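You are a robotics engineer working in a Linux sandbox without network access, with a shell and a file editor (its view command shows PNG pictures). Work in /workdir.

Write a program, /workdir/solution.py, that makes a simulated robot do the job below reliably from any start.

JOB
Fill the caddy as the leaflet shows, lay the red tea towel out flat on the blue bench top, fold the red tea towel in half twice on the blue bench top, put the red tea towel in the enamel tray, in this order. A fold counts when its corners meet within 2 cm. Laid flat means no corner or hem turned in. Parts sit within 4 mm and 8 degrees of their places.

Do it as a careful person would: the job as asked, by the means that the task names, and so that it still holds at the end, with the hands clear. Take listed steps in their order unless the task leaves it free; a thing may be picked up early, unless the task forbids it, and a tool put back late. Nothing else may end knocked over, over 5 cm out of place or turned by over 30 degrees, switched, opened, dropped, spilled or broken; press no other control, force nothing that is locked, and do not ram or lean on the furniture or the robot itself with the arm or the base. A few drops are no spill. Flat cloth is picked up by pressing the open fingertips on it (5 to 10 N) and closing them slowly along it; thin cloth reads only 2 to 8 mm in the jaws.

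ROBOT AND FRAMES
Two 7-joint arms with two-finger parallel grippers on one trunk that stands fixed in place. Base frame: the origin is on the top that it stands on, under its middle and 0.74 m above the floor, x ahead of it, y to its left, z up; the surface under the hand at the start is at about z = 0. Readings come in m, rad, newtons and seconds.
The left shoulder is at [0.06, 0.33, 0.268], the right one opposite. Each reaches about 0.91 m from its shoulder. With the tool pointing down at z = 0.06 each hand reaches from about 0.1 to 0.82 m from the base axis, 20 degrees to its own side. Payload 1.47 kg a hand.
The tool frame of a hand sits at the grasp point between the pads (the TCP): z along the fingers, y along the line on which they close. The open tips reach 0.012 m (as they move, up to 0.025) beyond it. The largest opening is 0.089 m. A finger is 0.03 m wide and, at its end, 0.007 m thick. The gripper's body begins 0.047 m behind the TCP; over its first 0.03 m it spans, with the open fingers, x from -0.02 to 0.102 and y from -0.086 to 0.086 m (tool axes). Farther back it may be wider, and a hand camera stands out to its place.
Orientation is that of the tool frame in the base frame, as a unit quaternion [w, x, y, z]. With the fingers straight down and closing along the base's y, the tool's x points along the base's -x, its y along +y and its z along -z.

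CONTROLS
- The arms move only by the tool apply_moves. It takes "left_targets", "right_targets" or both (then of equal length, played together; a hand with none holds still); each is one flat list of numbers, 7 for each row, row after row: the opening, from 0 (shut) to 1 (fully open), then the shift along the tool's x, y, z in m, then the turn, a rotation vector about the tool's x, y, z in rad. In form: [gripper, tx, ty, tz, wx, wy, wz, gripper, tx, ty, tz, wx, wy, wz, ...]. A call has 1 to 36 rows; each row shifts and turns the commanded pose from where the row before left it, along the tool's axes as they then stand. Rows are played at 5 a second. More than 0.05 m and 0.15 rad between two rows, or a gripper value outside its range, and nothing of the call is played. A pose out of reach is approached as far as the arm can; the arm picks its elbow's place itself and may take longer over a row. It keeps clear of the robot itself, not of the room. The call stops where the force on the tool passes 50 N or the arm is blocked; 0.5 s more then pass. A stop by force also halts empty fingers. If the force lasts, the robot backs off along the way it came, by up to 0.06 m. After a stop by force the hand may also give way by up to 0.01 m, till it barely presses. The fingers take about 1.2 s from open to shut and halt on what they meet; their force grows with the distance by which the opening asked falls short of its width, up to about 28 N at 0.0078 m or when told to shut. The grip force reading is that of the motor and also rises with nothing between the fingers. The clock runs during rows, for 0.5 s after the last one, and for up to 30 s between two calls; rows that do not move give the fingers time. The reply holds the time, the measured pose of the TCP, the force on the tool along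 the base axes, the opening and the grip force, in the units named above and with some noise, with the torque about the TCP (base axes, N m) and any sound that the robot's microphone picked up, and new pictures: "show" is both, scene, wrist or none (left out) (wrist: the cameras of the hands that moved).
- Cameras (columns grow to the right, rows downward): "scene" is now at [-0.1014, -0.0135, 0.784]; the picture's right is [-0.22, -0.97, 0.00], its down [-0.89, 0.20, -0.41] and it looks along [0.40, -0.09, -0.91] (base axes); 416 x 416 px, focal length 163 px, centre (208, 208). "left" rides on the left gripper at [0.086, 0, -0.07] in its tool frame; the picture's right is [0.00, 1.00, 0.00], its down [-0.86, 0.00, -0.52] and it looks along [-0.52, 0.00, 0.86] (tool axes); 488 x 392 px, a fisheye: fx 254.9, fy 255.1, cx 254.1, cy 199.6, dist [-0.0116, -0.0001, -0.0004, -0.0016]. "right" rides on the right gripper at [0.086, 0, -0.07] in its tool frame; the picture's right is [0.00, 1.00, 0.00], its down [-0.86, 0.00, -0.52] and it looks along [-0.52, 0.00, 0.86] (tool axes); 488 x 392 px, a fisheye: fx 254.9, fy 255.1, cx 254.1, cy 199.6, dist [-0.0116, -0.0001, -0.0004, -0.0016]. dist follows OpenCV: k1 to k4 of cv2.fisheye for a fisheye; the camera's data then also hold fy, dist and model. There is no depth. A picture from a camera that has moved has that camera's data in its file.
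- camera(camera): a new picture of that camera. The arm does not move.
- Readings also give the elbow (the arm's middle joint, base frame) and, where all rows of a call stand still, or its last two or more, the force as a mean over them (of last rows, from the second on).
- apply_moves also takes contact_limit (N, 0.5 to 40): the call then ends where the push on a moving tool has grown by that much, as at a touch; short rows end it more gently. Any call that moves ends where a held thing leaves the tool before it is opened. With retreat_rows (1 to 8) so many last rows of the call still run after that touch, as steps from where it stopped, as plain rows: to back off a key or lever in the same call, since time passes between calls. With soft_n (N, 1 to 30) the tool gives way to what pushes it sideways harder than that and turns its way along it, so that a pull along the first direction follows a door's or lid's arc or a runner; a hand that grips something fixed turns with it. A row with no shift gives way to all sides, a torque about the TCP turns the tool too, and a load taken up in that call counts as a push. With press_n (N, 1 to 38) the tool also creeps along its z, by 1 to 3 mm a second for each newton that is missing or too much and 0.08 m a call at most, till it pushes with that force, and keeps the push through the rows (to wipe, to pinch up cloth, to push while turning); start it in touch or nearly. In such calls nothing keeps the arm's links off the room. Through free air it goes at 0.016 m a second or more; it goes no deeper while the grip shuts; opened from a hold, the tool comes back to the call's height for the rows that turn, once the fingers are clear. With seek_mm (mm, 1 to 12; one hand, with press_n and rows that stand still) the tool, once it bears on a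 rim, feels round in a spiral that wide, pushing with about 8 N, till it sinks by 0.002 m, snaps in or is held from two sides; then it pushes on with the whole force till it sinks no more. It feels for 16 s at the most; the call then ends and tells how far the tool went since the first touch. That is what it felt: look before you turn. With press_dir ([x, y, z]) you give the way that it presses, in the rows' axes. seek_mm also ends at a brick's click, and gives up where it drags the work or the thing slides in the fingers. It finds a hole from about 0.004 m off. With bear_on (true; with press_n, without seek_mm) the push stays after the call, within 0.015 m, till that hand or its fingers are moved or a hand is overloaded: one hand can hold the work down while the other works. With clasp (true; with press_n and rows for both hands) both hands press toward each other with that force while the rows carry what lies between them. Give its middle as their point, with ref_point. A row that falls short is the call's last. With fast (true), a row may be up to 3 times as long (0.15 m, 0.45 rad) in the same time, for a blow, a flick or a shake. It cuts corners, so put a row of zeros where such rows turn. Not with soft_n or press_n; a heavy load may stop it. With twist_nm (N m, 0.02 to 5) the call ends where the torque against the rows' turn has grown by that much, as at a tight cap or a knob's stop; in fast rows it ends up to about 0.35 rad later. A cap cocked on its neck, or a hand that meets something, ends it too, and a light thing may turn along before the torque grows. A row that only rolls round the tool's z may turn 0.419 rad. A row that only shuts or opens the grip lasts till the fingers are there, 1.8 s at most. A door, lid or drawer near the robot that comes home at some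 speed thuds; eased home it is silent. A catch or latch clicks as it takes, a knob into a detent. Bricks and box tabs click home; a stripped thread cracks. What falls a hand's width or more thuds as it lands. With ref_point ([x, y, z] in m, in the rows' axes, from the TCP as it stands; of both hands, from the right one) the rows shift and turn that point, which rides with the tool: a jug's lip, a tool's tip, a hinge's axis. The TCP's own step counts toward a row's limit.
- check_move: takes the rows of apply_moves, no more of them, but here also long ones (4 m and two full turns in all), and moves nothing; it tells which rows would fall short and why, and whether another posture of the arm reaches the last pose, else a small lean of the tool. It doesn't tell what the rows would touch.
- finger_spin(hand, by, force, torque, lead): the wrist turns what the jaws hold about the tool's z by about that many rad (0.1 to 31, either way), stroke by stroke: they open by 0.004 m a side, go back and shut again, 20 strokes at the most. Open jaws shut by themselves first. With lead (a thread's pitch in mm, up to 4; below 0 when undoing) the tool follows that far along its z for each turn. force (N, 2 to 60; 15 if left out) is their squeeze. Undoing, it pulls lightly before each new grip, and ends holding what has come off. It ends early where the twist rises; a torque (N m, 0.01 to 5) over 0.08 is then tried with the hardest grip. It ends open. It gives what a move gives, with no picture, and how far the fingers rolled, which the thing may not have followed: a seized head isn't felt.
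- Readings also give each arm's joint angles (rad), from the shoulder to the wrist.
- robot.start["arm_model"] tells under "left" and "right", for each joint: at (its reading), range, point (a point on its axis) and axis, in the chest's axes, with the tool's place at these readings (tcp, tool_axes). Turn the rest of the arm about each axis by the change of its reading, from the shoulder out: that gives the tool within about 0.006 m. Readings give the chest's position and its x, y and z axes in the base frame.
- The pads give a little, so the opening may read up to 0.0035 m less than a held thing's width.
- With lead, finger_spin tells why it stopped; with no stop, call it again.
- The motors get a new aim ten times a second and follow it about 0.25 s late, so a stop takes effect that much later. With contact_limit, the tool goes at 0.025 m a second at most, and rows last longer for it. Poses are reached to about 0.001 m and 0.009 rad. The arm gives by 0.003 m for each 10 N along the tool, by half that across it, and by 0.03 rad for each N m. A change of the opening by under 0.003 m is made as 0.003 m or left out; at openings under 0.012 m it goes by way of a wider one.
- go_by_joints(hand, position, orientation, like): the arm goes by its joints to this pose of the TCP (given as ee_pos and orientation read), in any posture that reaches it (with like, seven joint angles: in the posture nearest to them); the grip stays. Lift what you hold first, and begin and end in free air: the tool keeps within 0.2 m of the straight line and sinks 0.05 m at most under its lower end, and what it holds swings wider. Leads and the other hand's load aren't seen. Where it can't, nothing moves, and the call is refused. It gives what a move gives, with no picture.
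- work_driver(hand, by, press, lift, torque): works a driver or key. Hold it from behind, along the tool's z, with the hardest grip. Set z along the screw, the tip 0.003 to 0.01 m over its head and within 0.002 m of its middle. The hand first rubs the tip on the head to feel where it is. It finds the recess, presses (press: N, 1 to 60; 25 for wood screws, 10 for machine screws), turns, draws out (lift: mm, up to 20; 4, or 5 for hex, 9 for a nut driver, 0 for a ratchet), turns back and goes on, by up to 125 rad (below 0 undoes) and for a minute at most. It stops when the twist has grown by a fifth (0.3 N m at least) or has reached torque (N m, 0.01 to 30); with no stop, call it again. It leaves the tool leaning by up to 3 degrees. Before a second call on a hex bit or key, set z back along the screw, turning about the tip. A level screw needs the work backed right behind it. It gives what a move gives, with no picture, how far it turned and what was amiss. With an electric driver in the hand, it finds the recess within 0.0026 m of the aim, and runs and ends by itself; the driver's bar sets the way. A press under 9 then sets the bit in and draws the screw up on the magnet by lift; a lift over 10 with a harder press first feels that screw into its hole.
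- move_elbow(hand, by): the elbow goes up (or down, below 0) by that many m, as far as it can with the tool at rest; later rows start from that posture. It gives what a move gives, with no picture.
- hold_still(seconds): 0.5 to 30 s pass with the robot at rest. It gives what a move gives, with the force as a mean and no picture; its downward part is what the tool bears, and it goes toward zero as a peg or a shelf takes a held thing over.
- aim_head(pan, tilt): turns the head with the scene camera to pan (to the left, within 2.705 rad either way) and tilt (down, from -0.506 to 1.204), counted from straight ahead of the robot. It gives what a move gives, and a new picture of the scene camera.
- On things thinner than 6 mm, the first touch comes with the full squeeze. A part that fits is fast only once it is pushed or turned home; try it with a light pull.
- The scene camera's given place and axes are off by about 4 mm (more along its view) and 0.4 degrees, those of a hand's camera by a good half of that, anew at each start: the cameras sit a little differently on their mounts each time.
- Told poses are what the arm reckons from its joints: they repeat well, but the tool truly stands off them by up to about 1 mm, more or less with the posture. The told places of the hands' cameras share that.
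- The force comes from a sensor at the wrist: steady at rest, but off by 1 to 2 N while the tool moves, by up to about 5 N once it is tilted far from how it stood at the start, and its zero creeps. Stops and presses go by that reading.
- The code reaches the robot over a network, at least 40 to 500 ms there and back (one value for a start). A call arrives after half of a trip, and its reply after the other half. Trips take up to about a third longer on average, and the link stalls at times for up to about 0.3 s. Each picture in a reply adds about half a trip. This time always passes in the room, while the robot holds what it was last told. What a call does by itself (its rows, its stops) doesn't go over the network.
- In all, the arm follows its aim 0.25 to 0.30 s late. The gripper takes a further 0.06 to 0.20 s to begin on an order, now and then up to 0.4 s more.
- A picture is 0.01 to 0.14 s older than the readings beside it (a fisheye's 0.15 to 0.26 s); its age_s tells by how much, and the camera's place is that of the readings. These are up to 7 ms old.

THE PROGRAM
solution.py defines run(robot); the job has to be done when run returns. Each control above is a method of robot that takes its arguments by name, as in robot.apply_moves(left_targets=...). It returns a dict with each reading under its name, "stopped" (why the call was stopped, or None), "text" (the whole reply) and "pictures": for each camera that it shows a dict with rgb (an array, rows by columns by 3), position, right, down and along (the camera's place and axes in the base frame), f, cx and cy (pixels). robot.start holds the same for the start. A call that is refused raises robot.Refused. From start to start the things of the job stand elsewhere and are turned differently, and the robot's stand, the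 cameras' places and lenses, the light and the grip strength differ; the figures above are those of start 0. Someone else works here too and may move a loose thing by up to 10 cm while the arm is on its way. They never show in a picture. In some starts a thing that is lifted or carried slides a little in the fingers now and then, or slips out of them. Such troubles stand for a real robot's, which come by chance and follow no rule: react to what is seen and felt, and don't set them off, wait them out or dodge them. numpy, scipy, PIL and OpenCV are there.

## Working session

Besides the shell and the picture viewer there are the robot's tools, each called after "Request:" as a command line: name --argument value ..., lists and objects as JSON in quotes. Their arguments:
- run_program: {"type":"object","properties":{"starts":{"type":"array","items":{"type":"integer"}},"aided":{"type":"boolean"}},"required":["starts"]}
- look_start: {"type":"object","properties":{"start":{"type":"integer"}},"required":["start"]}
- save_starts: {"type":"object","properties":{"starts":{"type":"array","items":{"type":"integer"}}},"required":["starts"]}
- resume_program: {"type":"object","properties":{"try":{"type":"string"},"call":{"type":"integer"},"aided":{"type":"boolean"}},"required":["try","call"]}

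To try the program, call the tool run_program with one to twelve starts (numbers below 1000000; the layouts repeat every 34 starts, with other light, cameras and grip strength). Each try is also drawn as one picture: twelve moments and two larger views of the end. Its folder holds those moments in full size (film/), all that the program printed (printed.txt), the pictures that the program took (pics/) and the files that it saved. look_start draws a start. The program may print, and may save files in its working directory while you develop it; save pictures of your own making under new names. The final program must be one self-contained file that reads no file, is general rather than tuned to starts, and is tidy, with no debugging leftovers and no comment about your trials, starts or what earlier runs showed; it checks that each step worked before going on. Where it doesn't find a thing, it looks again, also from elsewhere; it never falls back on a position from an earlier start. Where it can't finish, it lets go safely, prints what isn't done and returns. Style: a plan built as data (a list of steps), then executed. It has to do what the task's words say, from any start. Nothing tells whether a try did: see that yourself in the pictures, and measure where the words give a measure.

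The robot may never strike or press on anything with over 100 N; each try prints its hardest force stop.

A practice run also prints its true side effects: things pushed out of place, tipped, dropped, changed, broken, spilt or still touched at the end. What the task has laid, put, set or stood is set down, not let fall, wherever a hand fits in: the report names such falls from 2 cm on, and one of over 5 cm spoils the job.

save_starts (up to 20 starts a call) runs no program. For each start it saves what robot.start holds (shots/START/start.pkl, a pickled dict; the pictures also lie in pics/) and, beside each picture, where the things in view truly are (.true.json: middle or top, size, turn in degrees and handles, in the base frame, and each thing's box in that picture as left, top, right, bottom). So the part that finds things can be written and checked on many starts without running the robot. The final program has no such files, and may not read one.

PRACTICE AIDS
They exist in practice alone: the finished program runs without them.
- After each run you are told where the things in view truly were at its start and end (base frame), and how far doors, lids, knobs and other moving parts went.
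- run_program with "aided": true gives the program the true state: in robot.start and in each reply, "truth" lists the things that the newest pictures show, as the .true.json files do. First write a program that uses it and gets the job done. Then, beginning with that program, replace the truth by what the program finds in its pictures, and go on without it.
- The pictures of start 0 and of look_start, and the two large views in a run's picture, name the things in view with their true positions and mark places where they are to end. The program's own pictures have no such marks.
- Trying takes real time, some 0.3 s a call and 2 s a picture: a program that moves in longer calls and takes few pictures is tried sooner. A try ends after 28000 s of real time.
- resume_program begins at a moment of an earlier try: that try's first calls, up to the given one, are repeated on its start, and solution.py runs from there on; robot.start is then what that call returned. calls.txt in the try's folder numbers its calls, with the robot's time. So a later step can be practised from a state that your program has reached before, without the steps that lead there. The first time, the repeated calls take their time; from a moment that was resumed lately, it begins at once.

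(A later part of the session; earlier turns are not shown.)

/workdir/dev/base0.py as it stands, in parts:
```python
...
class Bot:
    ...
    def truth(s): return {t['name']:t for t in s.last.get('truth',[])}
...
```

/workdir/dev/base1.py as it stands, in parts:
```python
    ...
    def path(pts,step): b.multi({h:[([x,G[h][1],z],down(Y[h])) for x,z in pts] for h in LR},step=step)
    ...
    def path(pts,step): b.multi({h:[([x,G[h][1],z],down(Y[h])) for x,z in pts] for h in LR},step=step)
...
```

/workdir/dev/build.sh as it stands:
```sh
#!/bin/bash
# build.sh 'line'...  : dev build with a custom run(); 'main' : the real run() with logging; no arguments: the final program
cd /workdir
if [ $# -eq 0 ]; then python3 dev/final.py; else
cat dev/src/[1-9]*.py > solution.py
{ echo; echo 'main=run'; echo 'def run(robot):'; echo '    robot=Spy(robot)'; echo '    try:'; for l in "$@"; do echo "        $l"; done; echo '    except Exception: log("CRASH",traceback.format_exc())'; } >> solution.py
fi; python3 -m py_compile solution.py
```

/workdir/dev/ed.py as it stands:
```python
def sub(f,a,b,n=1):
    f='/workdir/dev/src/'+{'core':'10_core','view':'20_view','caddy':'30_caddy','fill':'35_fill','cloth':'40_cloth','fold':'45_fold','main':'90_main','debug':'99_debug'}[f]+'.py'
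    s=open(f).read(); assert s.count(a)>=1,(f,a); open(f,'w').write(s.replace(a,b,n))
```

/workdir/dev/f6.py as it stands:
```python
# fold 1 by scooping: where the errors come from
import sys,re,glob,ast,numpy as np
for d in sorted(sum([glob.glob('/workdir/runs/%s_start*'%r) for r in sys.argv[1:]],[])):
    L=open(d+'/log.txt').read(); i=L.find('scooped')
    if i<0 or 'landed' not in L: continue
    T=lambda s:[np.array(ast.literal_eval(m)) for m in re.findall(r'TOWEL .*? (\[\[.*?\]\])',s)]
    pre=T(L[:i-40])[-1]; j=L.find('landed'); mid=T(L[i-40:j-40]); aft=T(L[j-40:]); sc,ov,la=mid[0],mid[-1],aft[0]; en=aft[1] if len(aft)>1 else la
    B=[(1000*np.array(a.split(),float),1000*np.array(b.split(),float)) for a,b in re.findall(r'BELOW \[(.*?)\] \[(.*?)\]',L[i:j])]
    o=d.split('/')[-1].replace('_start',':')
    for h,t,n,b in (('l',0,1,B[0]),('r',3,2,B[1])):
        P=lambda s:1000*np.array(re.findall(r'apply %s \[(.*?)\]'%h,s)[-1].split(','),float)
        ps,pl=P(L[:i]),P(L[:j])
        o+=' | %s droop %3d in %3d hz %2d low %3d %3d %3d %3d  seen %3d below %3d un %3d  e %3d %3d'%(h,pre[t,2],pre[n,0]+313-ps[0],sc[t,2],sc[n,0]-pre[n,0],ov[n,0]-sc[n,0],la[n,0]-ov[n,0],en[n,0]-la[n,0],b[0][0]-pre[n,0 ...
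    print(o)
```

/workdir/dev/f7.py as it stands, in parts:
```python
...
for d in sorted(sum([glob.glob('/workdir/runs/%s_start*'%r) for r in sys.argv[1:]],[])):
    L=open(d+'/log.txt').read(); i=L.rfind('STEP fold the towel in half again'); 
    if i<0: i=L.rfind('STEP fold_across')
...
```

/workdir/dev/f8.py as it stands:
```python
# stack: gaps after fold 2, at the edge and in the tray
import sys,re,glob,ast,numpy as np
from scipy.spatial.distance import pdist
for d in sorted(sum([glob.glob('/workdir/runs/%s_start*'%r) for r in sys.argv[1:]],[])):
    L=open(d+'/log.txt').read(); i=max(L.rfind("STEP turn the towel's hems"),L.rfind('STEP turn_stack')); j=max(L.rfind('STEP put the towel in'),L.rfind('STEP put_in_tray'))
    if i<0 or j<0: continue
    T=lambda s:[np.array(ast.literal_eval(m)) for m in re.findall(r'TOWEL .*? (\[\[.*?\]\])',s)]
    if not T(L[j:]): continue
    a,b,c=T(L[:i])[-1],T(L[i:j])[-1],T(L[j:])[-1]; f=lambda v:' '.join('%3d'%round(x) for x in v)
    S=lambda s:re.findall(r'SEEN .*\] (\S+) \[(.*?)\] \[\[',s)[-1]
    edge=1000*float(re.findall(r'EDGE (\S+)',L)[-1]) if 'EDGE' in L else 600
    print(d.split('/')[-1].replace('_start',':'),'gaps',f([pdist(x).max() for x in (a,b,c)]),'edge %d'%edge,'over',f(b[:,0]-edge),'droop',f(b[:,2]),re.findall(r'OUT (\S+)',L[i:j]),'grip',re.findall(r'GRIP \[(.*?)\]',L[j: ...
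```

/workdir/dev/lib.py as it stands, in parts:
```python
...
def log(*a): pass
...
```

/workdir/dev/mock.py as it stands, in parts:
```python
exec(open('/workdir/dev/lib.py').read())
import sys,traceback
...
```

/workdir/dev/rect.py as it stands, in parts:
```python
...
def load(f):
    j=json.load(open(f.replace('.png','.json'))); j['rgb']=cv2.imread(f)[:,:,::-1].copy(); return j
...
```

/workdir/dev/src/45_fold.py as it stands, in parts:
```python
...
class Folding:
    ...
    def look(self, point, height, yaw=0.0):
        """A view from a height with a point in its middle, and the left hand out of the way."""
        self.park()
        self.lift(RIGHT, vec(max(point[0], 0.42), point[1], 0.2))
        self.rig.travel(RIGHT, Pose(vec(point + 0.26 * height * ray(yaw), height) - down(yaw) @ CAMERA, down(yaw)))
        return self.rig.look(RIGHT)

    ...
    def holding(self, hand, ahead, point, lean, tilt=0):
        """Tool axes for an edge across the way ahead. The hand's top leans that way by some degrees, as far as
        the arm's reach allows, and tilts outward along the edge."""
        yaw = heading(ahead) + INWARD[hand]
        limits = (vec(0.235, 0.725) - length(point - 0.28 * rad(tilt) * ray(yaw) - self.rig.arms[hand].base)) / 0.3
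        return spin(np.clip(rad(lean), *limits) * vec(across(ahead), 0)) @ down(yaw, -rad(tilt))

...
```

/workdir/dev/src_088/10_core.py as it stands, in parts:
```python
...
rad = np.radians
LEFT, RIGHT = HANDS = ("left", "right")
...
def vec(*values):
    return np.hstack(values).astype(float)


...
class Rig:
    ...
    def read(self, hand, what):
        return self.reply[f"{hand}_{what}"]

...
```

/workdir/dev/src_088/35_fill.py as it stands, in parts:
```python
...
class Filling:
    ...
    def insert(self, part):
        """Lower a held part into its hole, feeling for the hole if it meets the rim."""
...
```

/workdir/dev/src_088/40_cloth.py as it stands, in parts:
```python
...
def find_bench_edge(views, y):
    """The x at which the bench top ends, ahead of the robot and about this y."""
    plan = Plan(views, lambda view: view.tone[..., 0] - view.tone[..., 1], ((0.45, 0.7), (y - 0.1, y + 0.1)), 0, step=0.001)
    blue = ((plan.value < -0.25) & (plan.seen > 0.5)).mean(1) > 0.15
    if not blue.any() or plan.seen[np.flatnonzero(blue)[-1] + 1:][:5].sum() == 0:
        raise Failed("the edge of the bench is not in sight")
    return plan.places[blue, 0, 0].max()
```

Request:
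run_program --starts '[67,69,49,64,57,206,207,211,212,221,232,243]' --aided true

```text
start 67: the program ran to its end; ended at 516 s after 285 calls; force stops 0; side effects: none; picture: runs/089_start67/film.png
truly, at the start (base frame, m): sauce caddy middle [0.447, -0.584, 0.017], turned -82.0 degrees; tomato sauce bottle middle [0.321, -0.472, 0.065], turned 178.0 degrees; mustard bottle middle [0.151, -0.745, 0.065], turned 73.0 degrees; relish bottle middle [0.19, -0.51, 0.065], turned 12.0 degrees; salt pot middle [0.336, -0.675, 0.035], turned -154.0 degrees; pepper pot middle [0.329, -0.77, 0.035], turned 120.0 degrees; herb pot middle [0.304, -0.558, 0.035], turned -167.0 degrees; red tea towel middle [0.334, -0.239, 0.003], its own corners [[0.406, -0.197, 0.002], [0.146, -0.04, 0.005], [0.322, -0.265, 0.002], [0.517, -0.44, 0.004]], 72% lying open; blue bench top top [0.19, -0.25, 0.0], turned 90.0 degrees; towel tray top [0.345, 0.095, 0.004], turned 90.0 degrees; leaflet middle [-0.013, -0.648, 0.133], turned 96.0 degrees; enamel tray middle [0.345, 0.095, 0.015], turned 90.0 degrees
truly, at the end (base frame, m): sauce caddy middle [0.447, -0.584, 0.017], turned -82.0 degrees; tomato sauce bottle middle [0.469, -0.518, 0.073], turned 172.0 degrees; mustard bottle middle [0.478, -0.58, 0.073], turned 81.0 degrees; salt pot middle [0.409, -0.527, 0.043], turned -176.0 degrees; pepper pot middle [0.417, -0.59, 0.043], turned 97.0 degrees; red tea towel middle [0.361, 0.097, 0.01], its own corners [[0.48, 0.155, 0.007], [0.472, 0.167, 0.005], [0.466, 0.174, 0.008], [0.465, 0.174, 0.006]], 26% lying open; blue bench top top [0.19, -0.25, 0.0], turned 90.0 degrees; towel tray top [0.345, 0.095, 0.004], turned 90.0 degrees; enamel tray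 middle [0.345, 0.095, 0.015], turned 90.0 degrees
The caddy is filled, and the towel lies folded in the tray.

start 69: the program ran to its end; ended at 507 s after 256 calls; force stops 0; side effects: none; picture: runs/089_start69/film.png
truly, at the start (base frame, m): sauce caddy middle [0.516, -0.576, 0.017], turned 94.0 degrees; tomato sauce bottle middle [0.208, -0.483, 0.065], turned 100.0 degrees; mustard bottle middle [0.343, -0.675, 0.065], turned 5.0 degrees; relish bottle middle [0.303, -0.774, 0.065], turned 31.0 degrees; salt pot middle [0.482, -0.786, 0.035], turned 90.0 degrees; pepper pot middle [0.314, -0.477, 0.035], turned -26.0 degrees; herb pot middle [0.197, -0.575, 0.035], turned -124.0 degrees; red tea towel middle [0.416, -0.248, 0.003], its own corners [[0.489, -0.208, 0.002], [0.234, -0.043, 0.004], [0.405, -0.273, 0.002], [0.593, -0.454, 0.004]], 72% lying open; blue bench top top [0.24, -0.25, 0.0], turned 90.0 degrees; towel tray top [0.395, 0.095, 0.004], turned 90.0 degrees; leaflet middle [0.037, -0.64, 0.133], turned 94.0 degrees; enamel tray middle [0.395, 0.095, 0.015], turned 90.0 degrees
truly, at the end (base frame, m): sauce caddy middle [0.516, -0.576, 0.017], turned 94.0 degrees; relish bottle middle [0.48, -0.517, 0.073], turned 35.0 degrees; herb pot middle [0.543, -0.51, 0.043], turned -120.0 degrees; red tea towel middle [0.407, 0.099, 0.008], its own corners [[0.52, 0.172, 0.007], [0.518, 0.169, 0.005], [0.514, 0.17, 0.01], [0.518, 0.173, 0.008]], 26% lying open; blue bench top top [0.24, -0.25, 0.0], turned 90.0 degrees; towel tray top [0.395, 0.095, 0.004], turned 90.0 degrees; enamel tray middle [0.395, 0.095, 0.015], turned 90.0 degrees
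The caddy is filled, and the towel lies folded in the tray.

start 49: the program ran to its end; ended at 535 s after 261 calls; force stops 0; side effects: none; picture: runs/089_start49/film.png
truly, at the start (base frame, m): sauce caddy middle [0.5, -0.667, 0.017], turned 92.0 degrees; tomato sauce bottle middle [0.204, -0.533, 0.065], turned 179.0 degrees; mustard bottle middle [0.347, -0.828, 0.065], turned 150.0 degrees; relish bottle middle [0.296, -0.674, 0.065], turned -2.0 degrees; salt pot middle [0.244, -0.852, 0.035], turned 86.0 degrees; pepper pot middle [0.311, -0.761, 0.035], turned 142.0 degrees; herb pot middle [0.368, -0.598, 0.035], turned -159.0 degrees; red tea towel middle [0.396, -0.306, 0.003], its own corners [[0.471, -0.271, 0.002], [0.228, -0.089, 0.004], [0.383, -0.33, 0.002], [0.559, -0.523, 0.004]], 72% lying open; blue bench top top [0.24, -0.3, 0.0], turned 90.0 degrees; towel tray top [0.395, 0.045, 0.004], turned 90.0 degrees; leaflet middle [0.049, -0.62, 0.133], turned 91.0 degrees; enamel tray middle [0.395, 0.045, 0.015], turned 90.0 degrees
truly, at the end (base frame, m): sauce caddy middle [0.503, -0.666, 0.017], turned 91.0 degrees; relish bottle middle [0.471, -0.604, 0.073], turned -3.0 degrees; herb pot middle [0.533, -0.604, 0.043], turned 158.0 degrees; red tea towel middle [0.407, 0.047, 0.008], its own corners [[0.525, 0.106, 0.005], [0.52, 0.111, 0.005], [0.521, 0.116, 0.009], [0.52, 0.115, 0.007]], 27% lying open; blue bench top top [0.24, -0.3, 0.0], turned 90.0 degrees; towel tray top [0.395, 0.045, 0.004], turned 90.0 degrees; enamel tray middle [0.395, 0.045, 0.015], turned 90.0 degrees
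The caddy is filled, and the towel lies folded in the tray.

start 64: the program ran to its end; ended at 523 s after 276 calls; force stops 0; side effects: none; picture: runs/089_start64/film.png
truly, at the start (base frame, m): sauce caddy middle [0.513, -0.635, 0.017], turned 94.0 degrees; tomato sauce bottle middle [0.349, -0.544, 0.065], turned -131.0 degrees; mustard bottle middle [0.248, -0.613, 0.065], turned 166.0 degrees; relish bottle middle [0.283, -0.691, 0.065], turned -81.0 degrees; salt pot middle [0.432, -0.825, 0.035], turned 125.0 degrees; pepper pot middle [0.366, -0.624, 0.035], turned -82.0 degrees; herb pot middle [0.382, -0.702, 0.035], turned 155.0 degrees; red tea towel middle [0.377, -0.287, 0.003], its own corners [[0.45, -0.245, 0.002], [0.192, -0.085, 0.004], [0.365, -0.313, 0.002], [0.557, -0.491, 0.004]], 72% lying open; blue bench top top [0.24, -0.3, 0.0], turned 90.0 degrees; towel tray top [0.395, 0.045, 0.004], turned 90.0 degrees; enamel tray middle [0.395, 0.045, 0.015], turned 90.0 degrees; leaflet middle [0.087, -0.652, 0.133], turned 91.0 degrees
truly, at the end (base frame, m): sauce caddy middle [0.516, -0.633, 0.017], turned 94.0 degrees; mustard bottle middle [0.488, -0.636, 0.073], turned 175.0 degrees; relish bottle middle [0.484, -0.572, 0.073], turned -77.0 degrees; herb pot middle [0.545, -0.569, 0.043], turned -152.0 degrees; red tea towel middle [0.403, 0.047, 0.009], its own corners [[0.516, 0.112, 0.006], [0.512, 0.115, 0.005], [0.516, 0.117, 0.009], [0.516, 0.118, 0.007]], 27% lying open; blue bench top top [0.24, -0.3, 0.0], turned 90.0 degrees; towel tray top [0.395, 0.045, 0.004], turned 90.0 degrees; enamel tray middle [0.395, 0.045, 0.015], turned 90.0 degrees
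The caddy is filled, and the towel lies folded in the tray.

start 57: the program ran to its end; ended at 698 s after 311 calls; force stops 0; side effects: none; picture: runs/089_start57/film.png
truly, at the start (base frame, m): sauce caddy middle [0.453, -0.595, 0.017], turned 93.0 degrees; tomato sauce bottle middle [0.202, -0.586, 0.065], turned -147.0 degrees; mustard bottle middle [0.161, -0.73, 0.065], turned 142.0 degrees; relish bottle middle [0.291, -0.811, 0.065], turned -20.0 degrees; salt pot middle [0.171, -0.481, 0.035], turned -77.0 degrees; pepper pot middle [0.322, -0.703, 0.035], turned -148.0 degrees; herb pot middle [0.313, -0.601, 0.035], turned 117.0 degrees; red tea towel middle [0.367, -0.245, 0.003], its own corners [[0.44, -0.205, 0.002], [0.185, -0.039, 0.004], [0.356, -0.27, 0.002], [0.544, -0.451, 0.003]], 72% lying open; blue bench top top [0.19, -0.25, 0.0], turned 90.0 degrees; towel tray top [0.345, 0.095, 0.004], turned 90.0 degrees; leaflet middle [0.009, -0.67, 0.133], turned 93.0 degrees; enamel tray middle [0.345, 0.095, 0.015], turned 90.0 degrees
truly, at the end (base frame, m): sauce caddy middle [0.452, -0.596, 0.017], turned 93.0 degrees; relish bottle middle [0.418, -0.535, 0.073], turned -18.0 degrees; herb pot middle [0.481, -0.53, 0.043], turned -180.0 degrees; red tea towel middle [0.356, 0.097, 0.008], its own corners [[0.472, 0.161, 0.007], [0.467, 0.166, 0.005], [0.467, 0.162, 0.01], [0.47, 0.164, 0.008]], 26% lying open; blue bench top top [0.19, -0.25, 0.0], turned 90.0 degrees; towel tray top [0.345, 0.095, 0.004], turned 90.0 degrees; enamel tray middle [0.345, 0.095, 0.015], turned 90.0 degrees
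The caddy is filled, and the towel lies folded in the tray.

start 206: the program ran to its end; ended at 404 s after 215 calls; force stops 0; side effects: none; picture: runs/089_start206/film.png
truly, at the start (base frame, m): sauce caddy middle [0.481, -0.634, 0.017], turned 99.0 degrees; tomato sauce bottle middle [0.223, -0.537, 0.065], turned 164.0 degrees; mustard bottle middle [0.32, -0.835, 0.065], turned 127.0 degrees; relish bottle middle [0.25, -0.711, 0.065], turned 68.0 degrees; salt pot middle [0.521, -0.788, 0.035], turned -81.0 degrees; pepper pot middle [0.414, -0.846, 0.035], turned 29.0 degrees; herb pot middle [0.307, -0.634, 0.035], turned -90.0 degrees; red tea towel middle [0.318, -0.291, 0.003], its own corners [[0.39, -0.25, 0.002], [0.133, -0.088, 0.004], [0.307, -0.316, 0.002], [0.498, -0.494, 0.004]], 72% lying open; blue bench top top [0.24, -0.3, 0.0], turned 90.0 degrees; towel tray top [0.395, 0.045, 0.004], turned 90.0 degrees; leaflet middle [0.069, -0.622, 0.133], turned 87.0 degrees; enamel tray middle [0.395, 0.045, 0.015], turned 90.0 degrees
truly, at the end (base frame, m): sauce caddy middle [0.481, -0.636, 0.017], turned 99.0 degrees; tomato sauce bottle middle [0.461, -0.702, 0.073], turned 158.0 degrees; mustard bottle middle [0.452, -0.64, 0.073], turned 126.0 degrees; relish bottle middle [0.44, -0.578, 0.073], turned 62.0 degrees; pepper pot middle [0.514, -0.632, 0.043], turned 20.0 degrees; herb pot middle [0.504, -0.569, 0.043], turned -93.0 degrees; red tea towel middle [0.458, -0.311, 0.001], its own corners [[0.608, -0.072, 0.001], [0.3, -0.083, 0.001], [0.311, -0.542, 0.001], [0.624, -0.527, -0.004]], 99% lying open; blue bench top top [0.24, -0.3, 0.0], turned 90.0 degrees; towel tray top [0.395, 0.045,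 0.004], turned 90.0 degrees; enamel tray middle [0.395, 0.045, 0.015], turned 90.0 degrees
Trying again to fold the towel in half: the towel is not in the jaws.
Stopped: the edge of the bench is not in sight. Not done: fold the towel in half; turn the folded towel to the bench's edge; fold the towel in half again; turn the towel's hems to the bench's edge; put the towel in the tray.

start 207: the program ran to its end; ended at 541 s after 249 calls; force stops 0; side effects: none; picture: runs/089_start207/film.png
truly, at the start (base frame, m): sauce caddy middle [0.506, -0.653, 0.017], turned 86.0 degrees; tomato sauce bottle middle [0.224, -0.671, 0.065], turned -95.0 degrees; mustard bottle middle [0.308, -0.792, 0.065], turned -123.0 degrees; relish bottle middle [0.15, -0.44, 0.065], turned -43.0 degrees; salt pot middle [0.212, -0.778, 0.035], turned -10.0 degrees; pepper pot middle [0.39, -0.646, 0.035], turned -39.0 degrees; herb pot middle [0.352, -0.578, 0.035], turned -52.0 degrees; red tea towel middle [0.331, -0.295, 0.003], its own corners [[0.404, -0.256, 0.002], [0.152, -0.087, 0.004], [0.318, -0.319, 0.002], [0.505, -0.503, 0.004]], 72% lying open; blue bench top top [0.24, -0.3, 0.0], turned 90.0 degrees; towel tray top [0.395, 0.045, 0.004], turned 90.0 degrees; enamel tray middle [0.395, 0.045, 0.015], turned 90.0 degrees; leaflet middle [0.017, -0.722, 0.133], turned 94.0 degrees
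truly, at the end (base frame, m): sauce caddy middle [0.506, -0.653, 0.017], turned 86.0 degrees; mustard bottle middle [0.474, -0.651, 0.073], turned -123.0 degrees; relish bottle middle [0.479, -0.589, 0.073], turned -49.0 degrees; herb pot middle [0.543, -0.593, 0.043], turned -86.0 degrees; red tea towel middle [0.4, 0.046, 0.008], its own corners [[0.515, 0.112, 0.006], [0.504, 0.119, 0.005], [0.512, 0.117, 0.01], [0.515, 0.118, 0.008]], 27% lying open; blue bench top top [0.24, -0.3, 0.0], turned 90.0 degrees; towel tray top [0.395, 0.045, 0.004], turned 90.0 degrees; enamel tray middle [0.395, 0.045, 0.015], turned 90.0 degrees
The caddy is filled, and the towel lies folded in the tray.

start 211: the program ran to its end; ended at 567 s after 253 calls; force stops 0; side effects: none; picture: runs/089_start211/film.png
truly, at the start (base frame, m): sauce caddy middle [0.444, -0.643, 0.017], turned 94.0 degrees; tomato sauce bottle middle [0.12, -0.469, 0.065], turned 68.0 degrees; mustard bottle middle [0.255, -0.62, 0.065], turned 156.0 degrees; relish bottle middle [0.319, -0.547, 0.065], turned -94.0 degrees; salt pot middle [0.245, -0.727, 0.035], turned -84.0 degrees; pepper pot middle [0.351, -0.806, 0.035], turned -82.0 degrees; herb pot middle [0.281, -0.791, 0.035], turned -73.0 degrees; red tea towel middle [0.333, -0.303, 0.003], its own corners [[0.404, -0.261, 0.002], [0.143, -0.106, 0.004], [0.321, -0.329, 0.002], [0.518, -0.502, 0.004]], 72% lying open; blue bench top top [0.19, -0.3, 0.0], turned 90.0 degrees; towel tray top [0.345, 0.045, 0.004], turned 90.0 degrees; enamel tray middle [0.345, 0.045, 0.015], turned 90.0 degrees; leaflet middle [0.001, -0.74, 0.133], turned 83.0 degrees
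truly, at the end (base frame, m): sauce caddy middle [0.442, -0.644, 0.017], turned 92.0 degrees; tomato sauce bottle middle [0.414, -0.71, 0.073], turned 11.0 degrees; mustard bottle middle [0.412, -0.647, 0.073], turned 158.0 degrees; relish bottle middle [0.409, -0.583, 0.073], turned -93.0 degrees; salt pot middle [0.477, -0.707, 0.043], turned -81.0 degrees; pepper pot middle [0.474, -0.643, 0.043], turned -78.0 degrees; herb pot middle [0.47, -0.582, 0.043], turned -50.0 degrees; red tea towel middle [0.357, 0.047, 0.01], its own corners [[0.469, 0.117, 0.007], [0.462, 0.12, 0.005], [0.469, 0.116, 0.009], [0.468, 0.118, 0.008]], 25% lying open; blue bench top top [0.19, -0.3, 0.0], turned 90.0 degrees; towel tray top [0.345, 0.045, 0.004], turned 90.0 degrees; enamel tray middle [0.345, 0.045, 0.015], turned 90.0 degrees
The caddy is filled, and the towel lies folded in the tray.

start 212: the program ran to its end; ended at 573 s after 262 calls; force stops 0; side effects: none; picture: runs/089_start212/film.png
truly, at the start (base frame, m): sauce caddy middle [0.497, -0.597, 0.017], turned 80.0 degrees; tomato sauce bottle middle [0.313, -0.524, 0.065], turned 45.0 degrees; mustard bottle middle [0.506, -0.747, 0.065], turned 3.0 degrees; relish bottle middle [0.317, -0.663, 0.065], turned -166.0 degrees; salt pot middle [0.327, -0.446, 0.035], turned 15.0 degrees; pepper pot middle [0.317, -0.784, 0.035], turned 1.0 degrees; herb pot middle [0.346, -0.59, 0.035], turned 75.0 degrees; red tea towel middle [0.395, -0.236, 0.003], its own corners [[0.467, -0.195, 0.002], [0.21, -0.034, 0.004], [0.384, -0.262, 0.002], [0.576, -0.439, 0.004]], 72% lying open; blue bench top top [0.24, -0.25, 0.0], turned 90.0 degrees; towel tray top [0.395, 0.095, 0.004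], turned 90.0 degrees; leaflet middle [0.025, -0.635, 0.133], turned 94.0 degrees; enamel tray middle [0.395, 0.095, 0.015], turned 90.0 degrees
truly, at the end (base frame, m): sauce caddy middle [0.497, -0.597, 0.017], turned 80.0 degrees; relish bottle middle [0.478, -0.532, 0.073], turned -161.0 degrees; herb pot middle [0.539, -0.54, 0.043], turned 35.0 degrees; red tea towel middle [0.403, 0.098, 0.008], its own corners [[0.514, 0.171, 0.006], [0.516, 0.169, 0.005], [0.507, 0.172, 0.01], [0.51, 0.175, 0.008]], 27% lying open; blue bench top top [0.24, -0.25, 0.0], turned 90.0 degrees; towel tray top [0.395, 0.095, 0.004], turned 90.0 degrees; enamel tray middle [0.395, 0.095, 0.015], turned 90.0 degrees
The caddy is filled, and the towel lies folded in the tray.

start 221: the program ran to its end; ended at 595 s after 304 calls; force stops 0; side effects: none; picture: runs/089_start221/film.png
truly, at the start (base frame, m): sauce caddy middle [0.491, -0.7, 0.017], turned 91.0 degrees; tomato sauce bottle middle [0.237, -0.474, 0.065], turned 1.0 degrees; mustard bottle middle [0.316, -0.602, 0.065], turned -119.0 degrees; relish bottle middle [0.221, -0.671, 0.065], turned 163.0 degrees; salt pot middle [0.287, -0.844, 0.035], turned 158.0 degrees; pepper pot middle [0.347, -0.791, 0.035], turned -107.0 degrees; herb pot middle [0.311, -0.69, 0.035], turned 20.0 degrees; red tea towel middle [0.389, -0.313, 0.003], its own corners [[0.463, -0.278, 0.002], [0.221, -0.096, 0.004], [0.375, -0.337, 0.002], [0.552, -0.53, 0.004]], 72% lying open; blue bench top top [0.24, -0.3, 0.0], turned 90.0 degrees; towel tray top [0.395, 0.045, 0.004], turned 90.0 degrees; leaflet middle [0.033, -0.635, 0.133], turned 82.0 degrees; enamel tray middle [0.395, 0.045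, 0.015], turned 90.0 degrees
truly, at the end (base frame, m): sauce caddy middle [0.491, -0.7, 0.017], turned 91.0 degrees; red tea towel middle [0.4, 0.042, 0.009], its own corners [[0.513, 0.113, 0.007], [0.503, 0.12, 0.005], [0.512, 0.114, 0.009], [0.51, 0.115, 0.008]], 26% lying open; blue bench top top [0.24, -0.3, 0.0], turned 90.0 degrees; towel tray top [0.395, 0.045, 0.004], turned 90.0 degrees; enamel tray middle [0.395, 0.045, 0.015], turned 90.0 degrees
The caddy is filled, and the towel lies folded in the tray.

start 232: the program ran to its end; ended at 537 s after 262 calls; force stops 0; side effects: none; picture: runs/089_start232/film.png
truly, at the start (base frame, m): sauce caddy middle [0.49, -0.637, 0.017], turned 95.0 degrees; tomato sauce bottle middle [0.285, -0.61, 0.065], turned -142.0 degrees; mustard bottle middle [0.362, -0.716, 0.065], turned -14.0 degrees; relish bottle middle [0.287, -0.695, 0.065], turned -72.0 degrees; salt pot middle [0.402, -0.806, 0.035], turned 136.0 degrees; pepper pot middle [0.305, -0.512, 0.035], turned -87.0 degrees; herb pot middle [0.374, -0.585, 0.035], turned -122.0 degrees; red tea towel middle [0.373, -0.308, 0.003], its own corners [[0.445, -0.269, 0.002], [0.19, -0.104, 0.004], [0.361, -0.333, 0.002], [0.551, -0.513, 0.004]], 72% lying open; blue bench top top [0.24, -0.3, 0.0], turned 90.0 degrees; towel tray top [0.395, 0.045, 0.004], turned 90.0 degrees; leaflet middle [0.072, -0.689, 0.133], turned 81.0 degrees; enamel tray middle [0.395, 0.045, 0.015], turned 90.0 degrees
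truly, at the end (base frame, m): sauce caddy middle [0.492, -0.636, 0.017], turned 96.0 degrees; mustard bottle middle [0.464, -0.64, 0.073], turned -8.0 degrees; relish bottle middle [0.457, -0.576, 0.073], turned -96.0 degrees; herb pot middle [0.52, -0.572, 0.043], turned 33.0 degrees; red tea towel middle [0.404, 0.051, 0.009], its own corners [[0.525, 0.11, 0.007], [0.522, 0.122, 0.005], [0.512, 0.12, 0.009], [0.511, 0.122, 0.008]], 27% lying open; blue bench top top [0.24, -0.3, 0.0], turned 90.0 degrees; towel tray top [0.395, 0.045, 0.004], turned 90.0 degrees; enamel tray middle [0.395, 0.045, 0.015], turned 90.0 degrees
The caddy is filled, and the towel lies folded in the tray.

start 243: the program ran to its end; ended at 525 s after 274 calls; force stops 0; side effects: none; picture: runs/089_start243/film.png
truly, at the start (base frame, m): sauce caddy middle [0.489, -0.702, 0.017], turned 72.0 degrees; tomato sauce bottle middle [0.545, -0.511, 0.065], turned 68.0 degrees; mustard bottle middle [0.377, -0.495, 0.065], turned -7.0 degrees; relish bottle middle [0.251, -0.675, 0.065], turned 42.0 degrees; salt pot middle [0.307, -0.471, 0.035], turned 157.0 degrees; pepper pot middle [0.173, -0.419, 0.035], turned -152.0 degrees; herb pot middle [0.357, -0.771, 0.035], turned 91.0 degrees; red tea towel middle [0.373, -0.258, 0.003], its own corners [[0.445, -0.219, 0.002], [0.19, -0.054, 0.004], [0.361, -0.283, 0.002], [0.551, -0.463, 0.004]], 72% lying open; blue bench top top [0.24, -0.25, 0.0], turned 90.0 degrees; towel tray top [0.395, 0.095, 0.004], turned 90.0 degrees; leaflet middle [0.065, -0.679, 0.133], turned 81.0 degrees; enamel tray middle [0.395, 0.095, 0.015], turned 90.0 degrees
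truly, at the end (base frame, m): red tea towel middle [0.4, 0.099, 0.009], its own corners [[0.511, 0.166, 0.007], [0.506, 0.167, 0.005], [0.513, 0.175, 0.013], [0.514, 0.169, 0.008]], 28% lying open; blue bench top top [0.24, -0.25, 0.0], turned 90.0 degrees; towel tray top [0.395, 0.095, 0.004], turned 90.0 degrees; enamel tray middle [0.395, 0.095, 0.015], turned 90.0 degrees
The caddy is filled, and the towel lies folded in the tray.
```

```bash
cd /workdir; python3 dev/sum.py 089 | cut -c1-250; python3 dev/f6.py 089; python3 dev/f7.py 089 | cut -c1-170; python3 dev/f8.py 089; grep -E "EDGE|SHORT|GRIP|RETRY" runs/089_start206/log.txt
```

```text
49 | flat 1.0/0.003 n1 | short [-1 16][-2 1] | f1 [7 4 5] [-2 4 2] | out 00,02 | f2 8 | end 11 top 0.034 rim ['-0.0145'] g 0.004
57 | flat 1.0/0.006 n1 | short [-2 -1] | f1 [5 3 1] [-4 3 1] | out -02,07,00 | f2 7 | end 7 top 0.029 rim ['-0.0203'] g 0.004 | TROUBLE stopped in row 6 (right hand): the held thing left the tool; t | TROUBLE stopped in row 6 (right hand): the held t
64 | flat 1.0/0.007 n2 | short [-1 2] | f1 [4 3 2] [-3 4 1] | out -02,05,01 | f2 5 | end 6 top 0.033 rim ['-0.0160'] g 0.0038 | TROUBLE stopped in row 5 (right hand): the held thing left the tool; t
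67 | flat 0.99/0.008 n2 | short [0 0] | f1 [10 6 2] [-4 6 2] | out -08,-02,04 | f2 18 | end 24 top 0.035 rim ['-0.0067'] g 0.004 | TROUBLE the mustard bottle is not where it was
69 | flat 1.0/0.009 n1 | short [0 1] | f1 [-2 1 2] [-5 0 2] | out 04,04,-02 | f2 5 | end 7 top 0.024 rim ['-0.0204'] g 0.004
206 | flat 1.0/0.005 n1 | short [-1 -1] | f1 [312 8 -4] [313 8 -1] | out | TROUBLE stopped in row 5 (right hand): the held thing left the tool; t | RETRY the towel is not in the jaws | FAILED Traceback (most recent call last):
207 | flat 1.0/0.004 n2 | short [-1 1] | f1 [7 6 2] [-3 4 2] | out -03,01 | f2 9 | end 13 top 0.028 rim ['-0.0236'] g 0.0041
211 | flat 1.0/0.005 n1 | short [-2 -0] | f1 [4 5 1] [-6 5 1] | out -07,00,03 | f2 9 | end 9 top 0.036 rim ['-0.0145'] g 0.0053
212 | flat 0.99/0.013 n2 | short [0 0] | f1 [-1 -1 1] [-7 -1 1] | out 03,03 | f2 7 | end 10 top 0.023 rim ['-0.0250'] g 0.0041 | TROUBLE stopped in row 5 (right hand): the held thing left the tool; t
221 | flat 1.0/0.005 n1 | short [0 0] | f1 [8 8 2] [-2 6 2] | out -00,01 | f2 13 | end 12 top 0.036 rim ['-0.0153'] g 0.0053 | TROUBLE stopped in row 5 (right hand): the held thing left the tool; t | TROUBLE stopped in row 5 (right hand): the held th
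232 | flat 1.0/0.005 n1 | short [-1 -4][-1 -2] | f1 [13 4 2] [-5 8 2] | out -00,06,01 | f2 13 | end 18 top 0.032 rim ['-0.0151'] g 0.0043
243 | flat 0.99/0.01 n2 | short [-1 1] | f1 [2 3 1] [-5 5 1] | out 01,-05,01 | f2 12 | end 13 top 0.031 rim ['-0.0152'] g 0.004
089:207 | l droop  -5 in  15 hz 26 low  -1  -1   0  -1  seen   0 below   6 un  23  e   7   6 | r droop   1 in  12 hz 32 low   3   0  -1   0  seen   0 below   0 un  25  e  -3   4
089:211 | l droop  -5 in  13 hz 31 low   2   0   0   0  seen   2 below   1 un  24  e   4   5 | r droop   0 in  11 hz 33 low   5   0   0   0  seen   0 below   1 un  25  e  -6   5
089:212 | l droop  -6 in  14 hz 33 low   3   1   4   0  seen   1 below   0 un  22  e  -1  -1 | r droop  -1 in  16 hz 33 low   3   0   0  -3  seen  -5 below  -2 un  25  e  -7  -1
089:221 | l droop  -5 in  14 hz 26 low  -1   1   0   0  seen   2 below   2 un  21  e   8   8 | r droop   0 in  10 hz 30 low   4  -1   0   0  seen   2 below   1 un  24  e  -2   6
089:232 | l droop  -5 in  10 hz 21 low   1   0   0  -1  seen   5 below   4 un  19  e  13   4 | r droop   0 in   9 hz 31 low   5   0   0  -2  seen   2 below   3 un  28  e  -5   8
089:243 | l droop  -2 in  13 hz 32 low   2   1   0   0  seen   1 below   1 un  23  e   2   3 | r droop   0 in  13 hz 31 low   3   1  -2   0  seen  -2 below   0 un  24  e  -5   5
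089:49 | l droop  -7 in  13 hz 25 low   1   1   1  -1  seen   3 below   7 un  22  e   7   4 | r droop   0 in   9 hz 31 low   6  -1  -1   0  seen   2 below   2 un  24  e  -2   4
089:57 | l droop  -4 in  10 hz 30 low   4   0   0   0  seen   4 below   5 un  23  e   5   3 | r droop  -1 in  11 hz 32 low   5  -1   0  -1  seen   0 below   1 un  24  e  -4   3
089:64 | l droop  -9 in  14 hz 32 low   2   0   0   0  seen   2 below   7 un  24  e   4   3 | r droop   1 in   8 hz 29 low   6   0  -1   0  seen   3 below   3 un  24  e  -3   4
089:67 | l droop   0 in   9 hz 26 low   5   0   0   0  seen   6 below   0 un  19  e  10   6 | r droop   0 in  11 hz 31 low   5   0  -1   0  seen   0 below   0 un  23  e  -4   6
089:69 | l droop  -5 in  15 hz 36 low   1   1   2  -1  seen  -1 below  -1 un  26  e  -2   1 | r droop  -1 in  16 hz 34 low   1  -1  -2   0  seen  -5 below  -1 un  25  e  -5   0
089:207 over  23  19 droop  -6   1 len 458 tcp-near 441 | held   2 -53   0 , -17 -50  -5 | un  23  23 land-low  18 lowmove   0 | e  -5  -2 ['0.0029', '0.0024', '0.0024', 
089:211 over  22  19 droop  -7   0 len 456 tcp-near 443 | held   8 -45   2 ,  -7 -50  -2 | un  22  22 land-low  18 lowmove   0 | e  -4   3 ['0.0026', '0.0023', '0.0023', 
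089:212 over  20  20 droop  -4  -2 len 456 tcp-near 446 | held   4 -49  -3 , -14 -50  -5 | un  18  21 land-low  23 lowmove   0 | e   3  -2 ['0.0029', '0.0029', '0.0029', 
089:221 over  24  19 droop  -9  -2 len 456 tcp-near 441 | held  -4 -54  -2 , -15 -52  -6 | un  22  22 land-low  16 lowmove   0 | e  -6   4 ['0.0027', '0.0024', '0.0024', 
089:232 over  19  13 droop  -4   3 len 456 tcp-near 446 | held   5 -46   1 , -11 -48  -5 | un  21  20 land-low  27 lowmove   0 | e   7  -2 ['0.0027', '0.0027', '0.0027', 
089:243 over  23  20 droop  -7   0 len 456 tcp-near 442 | held  10 -44   2 , -17 -47   2 | un  21  24 land-low  15 lowmove   0 | e  -6  -2 ['0.0032', '0.0032', '0.0032', 
089:49 over  22  18 droop  -6   0 len 454 tcp-near 442 | held  -7 -53  -2 , -13 -51  -4 | un  21  21 land-low  20 lowmove   0 | e  -1  -4 ['0.0029', '0.0029', '0.0029', '
089:57 over  20  19 droop  -7   0 len 456 tcp-near 441 | held   7 -49   2 , -11 -51  -1 | un  19  21 land-low  20 lowmove   0 | e   0   2 ['0.0026', '0.0026', '0.0026', '
089:64 over  18  14 droop  -5   2 len 456 tcp-near 444 | held   3 -52   0 , -20 -47  -6 | un  22  22 land-low  20 lowmove   0 | e  -2  -2 ['0.0029', '0.0029', '0.0029', '
089:67 over  23  18 droop  -7   1 len 455 tcp-near 439 | held  -1 -52  -2 , -11 -52  -6 | un  17  16 land-low  22 lowmove   0 | e   6 -10 ['0.0029', '0.0023', '0.0023', '
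089:69 over  18  18 droop  -3  -1 len 452 tcp-near 444 | held   4 -49  -3 , -12 -51  -5 | un  19  22 land-low  20 lowmove   0 | e   0   0 ['0.0029', '0.0029', '0.0029', '
089:207 gaps  10   9  13 edge 598 over  24  18  26  26 droop  -4  -5  -2  -4 ['0.001'] grip 0.0048 end z   6   5  10   8 0.2351 0.1813 | 0.2392 0.1748 ['-0.0236']
089:211 gaps  10  12   9 edge 548 over  23  17  24  24 droop  -2  -5   1  -1 ['0.003'] grip 0.0069 end z   7   5   9   8 0.2369 0.1716 | 0.238  0.1807 ['-0.0145']
089:212 gaps   7  13  11 edge 599 over  26  24  21  23 droop  -6 -12   0  -3 ['0.003'] grip 0.0041 end z   6   5  10   8 0.236 0.171 | 0.2356 0.165  ['-0.0250']
089:221 gaps  13  12  12 edge 599 over  22  15  23  23 droop   0  -1   3   2 ['0.001'] grip 0.0065 end z   7   5   9   8 0.2413 0.1725 | 0.244 0.173 ['-0.0153']
089:232 gaps  13  15  18 edge 600 over  26  21  17  16 droop  -3  -7   4   3 ['0.006', '0.001'] grip 0.0043 end z   7   5   9   8 0.2364 0.1757 | 0.2423 0.1763 ['-0.0151']
089:243 gaps  13  11  13 edge 599 over  19  16  22  25 droop  -3  -3   4   0 ['-0.005', '0.001'] grip 0.0043 end z   7   5  13   8 0.254 0.171 | 0.2444 0.1815 ['-0.0152']
089:49 gaps   9  10  11 edge 599 over  24  19  22  22 droop  -4  -8  -1  -3 ['0.002'] grip 0.0048 end z   5   5   9   7 0.2427 0.1728 | 0.2413 0.178  ['-0.0145']
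089:57 gaps   7   9   7 edge 549 over  22  18  20  22 droop  -4  -7   1  -2 ['0.007', '0.000'] grip 0.0043 end z   7   5  10   8 0.2345 0.1732 | 0.2339 0.1756 ['-0.0203']
089:64 gaps   6   8   6 edge 600 over  21  18  21  21 droop  -3  -6   1  -1 ['0.005', '0.001'] grip 0.0045 end z   6   5   9   7 0.2462 0.1718 | 0.2443 0.1782 ['-0.0160']
089:67 gaps  18  19  24 edge 549 over  28  21  19  18 droop  -4  -7   1   0 ['0.004'] grip 0.0048 end z   7   5   8   6 0.2461 0.1766 | 0.2406 0.187  ['-0.0067']
089:69 gaps   5   9   7 edge 597 over  27  24  24  28 droop  -4  -8   1  -3 ['-0.002'] grip 0.0044 end z   7   5  10   8 0.234  0.1745 | 0.2408 0.1661 ['-0.0204']
EDGE 0.6000
SHORT [42. 49.]
SHORT [-1. -1.]
GRIP [0.0, 0.002]
RETRY the towel is not in the jaws
```

```bash
cd /workdir; cat > /tmp/a.py <<'E'
exec(open('/workdir/dev/lib.py').read())
import re,ast
ims=[]
for d in sorted(glob.glob('runs/089_start*')+glob.glob('runs/088_start*')):
    L=open(d+'/log.txt').read(); i=L.find('GRIP',L.find('STEP fold the towel in half'))
    T=lambda s:[np.array(ast.literal_eval(m)) for m in re.findall(r'TOWEL .*? (\[\[.*?\]\])',s)]
    pre=T(L[:i])[-1]; sc=T(L[i:])[:1]; edge=1000*float(re.findall(r'EDGE (\S+)',L)[0]); te=600 if edge>580 else 550
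    P=[1000*np.array(p.split(','),float) for p in re.findall(r'apply l \[(.*?)\]',L[:i])[-3:]]; F=re.findall(r'apply l .*?F (\[.*?\])',L[:i])[-2:]
    print(d[5:8],d[14:],'edge %d'%edge,'near+313 %d'%(pre[1,0]+313-te),'c0',pre[0]-[te,0,0],'tcp',[(p-[te,pre[0,1],0]).round().astype(int).tolist() for p in P],F,'hz',sc[0][0,2] if sc else None)
E
python3 /tmp/a.py
```

```text
088 35 edge 598 near+313 17 c0 [ 15 -23  -5] tcp [[-24, -28, 6], [-37, -29, 40], [2, -24, 35]] ['[0.5, 0.2, 0.6]', '[0.4, 0.2, 0.6]'] hz 31
088 36 edge 598 near+313 15 c0 [ 15 -72  -5] tcp [[-26, -28, 5], [-39, -28, 38], [1, -23, 35]] ['[0.0, -0.4, -1.6]', '[-0.2, -0.1, -1.7]'] hz 31
088 40 edge 598 near+313 18 c0 [16 18 -6] tcp [[-22, -26, 7], [-34, -26, 40], [5, -22, 35]] ['[1.1, 0.2, -0.9]', '[0.9, 0.3, -0.1]'] hz 33
088 41 edge 551 near+313 18 c0 [ 16 -83  -5] tcp [[-21, -23, 6], [-32, -23, 39], [7, -18, 35]] ['[-0.1, 0.0, -1.2]', '[-0.2, -0.2, -1.0]'] hz 30
088 45 edge 598 near+313 13 c0 [ 12 -29  -2] tcp [[-25, -24, 6], [-38, -23, 40], [1, -18, 36]] ['[-0.1, 0.2, -0.2]', '[0.0, 0.7, 0.0]'] hz 31
088 49 edge 599 near+313 16 c0 [ 14 -82  -7] tcp [[-24, -26, 4], [-39, -24, 39], [0, -19, 36]] ['[0.5, 0.3, 0.2]', '[0.5, 0.1, 0.2]'] hz 31
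088 57 edge 549 near+313 17 c0 [ 15 -31  -5] tcp [[-24, -21, 6], [-36, -22, 39], [2, -16, 35]] ['[0.1, -0.3, 0.2]', '[-0.1, -0.4, 0.0]'] hz 34
088 59 edge 599 near+313 16 c0 [ 17 -75  -4] tcp [[-25, -24, 5], [-36, -25, 38], [5, -20, 36]] ['[0.8, 0.0, 0.1]', '[0.7, 0.1, 0.2]'] hz 26
088 60 edge 597 near+313 16 c0 [ 16 -80  -7] tcp [[-26, -24, 4], [-38, -24, 39], [2, -20, 36]] ['[0.6, -0.2, -0.4]', '[0.5, 0.0, -0.3]'] hz 33
088 64 edge 600 near+313 16 c0 [ 15 -73  -6] tcp [[-25, -31, 5], [-36, -30, 38], [4, -25, 35]] ['[0.1, 0.7, -0.5]', '[-0.1, 0.5, -0.3]'] hz 31
088 65 edge 599 near+313 14 c0 [13 21 -4] tcp [[-24, -23, 6], [-37, -21, 39], [3, -16, 35]] ['[0.2, -0.2, 0.0]', '[-0.3, -0.5, 0.0]'] hz 29
088 67 edge 549 near+313 17 c0 [ 15 -24  -4] tcp [[-24, -26, 6], [-38, -26, 40], [2, -22, 35]] ['[0.5, -1.6, 0.4]', '[0.4, -1.2, 0.3]'] hz 32
089 206 edge 600 near+313 14 c0 [ 13 -74  -3] tcp [[-24, -31, 5], [-36, -33, 38], [5, -28, 35]] ['[-0.1, 0.5, -0.1]', '[0.1, 0.9, -0.6]'] hz None
089 207 edge 598 near+313 18 c0 [ 18 -81  -5] tcp [[-26, -28, 4], [-38, -28, 38], [3, -23, 35]] ['[0.4, -0.3, 0.1]', '[-0.1, -0.4, 0.9]'] hz 26
089 211 edge 548 near+313 17 c0 [ 14 -79  -5] tcp [[-24, -29, 6], [-36, -30, 39], [4, -26, 35]] ['[-0.3, 0.1, -0.3]', '[-0.2, 0.1, -0.3]'] hz 31
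089 212 edge 599 near+313 17 c0 [ 15 -32  -6] tcp [[-24, -23, 5], [-36, -23, 40], [2, -17, 35]] ['[1.9, 0.2, -2.1]', '[1.3, 0.1, -1.8]'] hz 33
089 221 edge 599 near+313 16 c0 [ 17 -82  -5] tcp [[-25, -26, 4], [-39, -26, 37], [1, -21, 36]] ['[-0.2, 0.0, 0.6]', '[-0.4, 0.3, 1.5]'] hz 26
089 232 edge 600 near+313 15 c0 [ 12 -78  -5] tcp [[-24, -34, 5], [-37, -33, 36], [4, -28, 35]] ['[-0.6, 0.3, 0.3]', '[-0.6, 0.3, 1.9]'] hz 21
089 243 edge 599 near+313 18 c0 [ 17 -33  -2] tcp [[-24, -24, 6], [-35, -24, 40], [5, -19, 35]] ['[0.2, -0.2, -0.1]', '[0.1, -0.4, 0.4]'] hz 32
089 49 edge 599 near+313 17 c0 [ 13 -85  -7] tcp [[-25, -24, 4], [-37, -24, 37], [4, -19, 35]] ['[0.6, 0.3, 0.4]', '[0.2, 0.0, 1.4]'] hz 25
089 57 edge 549 near+313 16 c0 [ 15 -32  -4] tcp [[-23, -23, 7], [-34, -25, 39], [5, -19, 34]] ['[-0.2, 0.0, -0.1]', '[0.2, 0.1, 0.2]'] hz 30
089 64 edge 600 near+313 18 c0 [ 15 -75  -9] tcp [[-24, -30, 5], [-37, -30, 38], [4, -24, 34]] ['[0.1, 0.4, -0.1]', '[-0.2, 0.2, -0.1]'] hz 32
089 67 edge 549 near+313 12 c0 [  9 -24   0] tcp [[-24, -24, 6], [-36, -26, 40], [2, -21, 36]] ['[0.8, -1.3, 0.4]', '[0.5, -1.1, 0.2]'] hz 26
089 69 edge 597 near+313 17 c0 [ 16 -20  -5] tcp [[-26, -26, 7], [-38, -24, 40], [1, -20, 35]] ['[-0.1, -0.1, -0.5]', '[-0.5, -0.1, -0.2]'] hz 36
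```

```bash
cd /workdir/dev; cat > /tmp/e.py <<'E'
import sys; sys.path.insert(0,'/workdir/dev')
from ed import sub
sub('fold','''            low = max(0.005 - 0.085 * np.sin(rad(lean)), -0.034)
''','''            holding = partial(self.holding, hand, ahead, point - depth * ahead, tilt=tilt)
            low = max(0.008 - 0.085 * abs(holding(lean)[2, 1]), -0.034)     # the other finger stays over the cloth
''')
sub('fold','''self.holding(hand, ahead, point - depth * ahead, angle, tilt), width, ahead)''','''holding(angle), width, ahead)''')
sub('fold','''        self.edge = find_bench_edge([self.look(vec(0.53, y), 0.25, rad(90))], y)
''','''        self.edge = self.edge or find_bench_edge([self.look(vec(0.53, y), 0.25, rad(90))], y)
''')
sub('fold','''{LEFT: 0.033 * ahead + 0.004 * left, RIGHT: 0.029 * ahead}''','''{LEFT: 0.031 * ahead + 0.001 * left, RIGHT: 0.032 * ahead - 0.003 * left}''')
E
python3 /tmp/e.py; cd ..; python3 dev/mock.py 0 1 7 33; dev/build.sh 'main(robot)'; python3 - <<'E'
import pickle
TR=pickle.load(open('/workdir/dev/truth.pkl','rb'))
for l in range(34): print(l,TR[l]['enamel tray']['centre'][:2],end='; ')
E
```

```text
0 [0.395, 0.045]; 1 [0.395, 0.095]; 2 [0.395, 0.045]; 3 [0.395, 0.045]; 4 [0.395, 0.045]; 5 [0.395, 0.095]; 6 [0.395, 0.145]; 7 [0.345, 0.045]; 8 [0.395, 0.095]; 9 [0.395, 0.045]; 10 [0.395, 0.045]; 11 [0.395, 0.095]; 12 [0.395, 0.045]; 13 [0.395, 0.045]; 14 [0.395, 0.045]; 15 [0.395, 0.045]; 16 [0.395, 0.145]; 17 [0.395, 0.045]; 18 [0.395, 0.045]; 19 [0.395, 0.045]; 20 [0.395, 0.045]; 21 [0.395, 0.045]; 22 [0.395, 0.045]; 23 [0.345, 0.095]; 24 [0.395, 0.045]; 25 [0.395, 0.045]; 26 [0.395, 0.045]; 27 [0.395, 0.045]; 28 [0.395, 0.045]; 29 [0.395, 0.045]; 30 [0.395, 0.045]; 31 [0.395, 0.145]; 32 [0.395, 0.045]; 33 [0.345, 0.095]; 
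```

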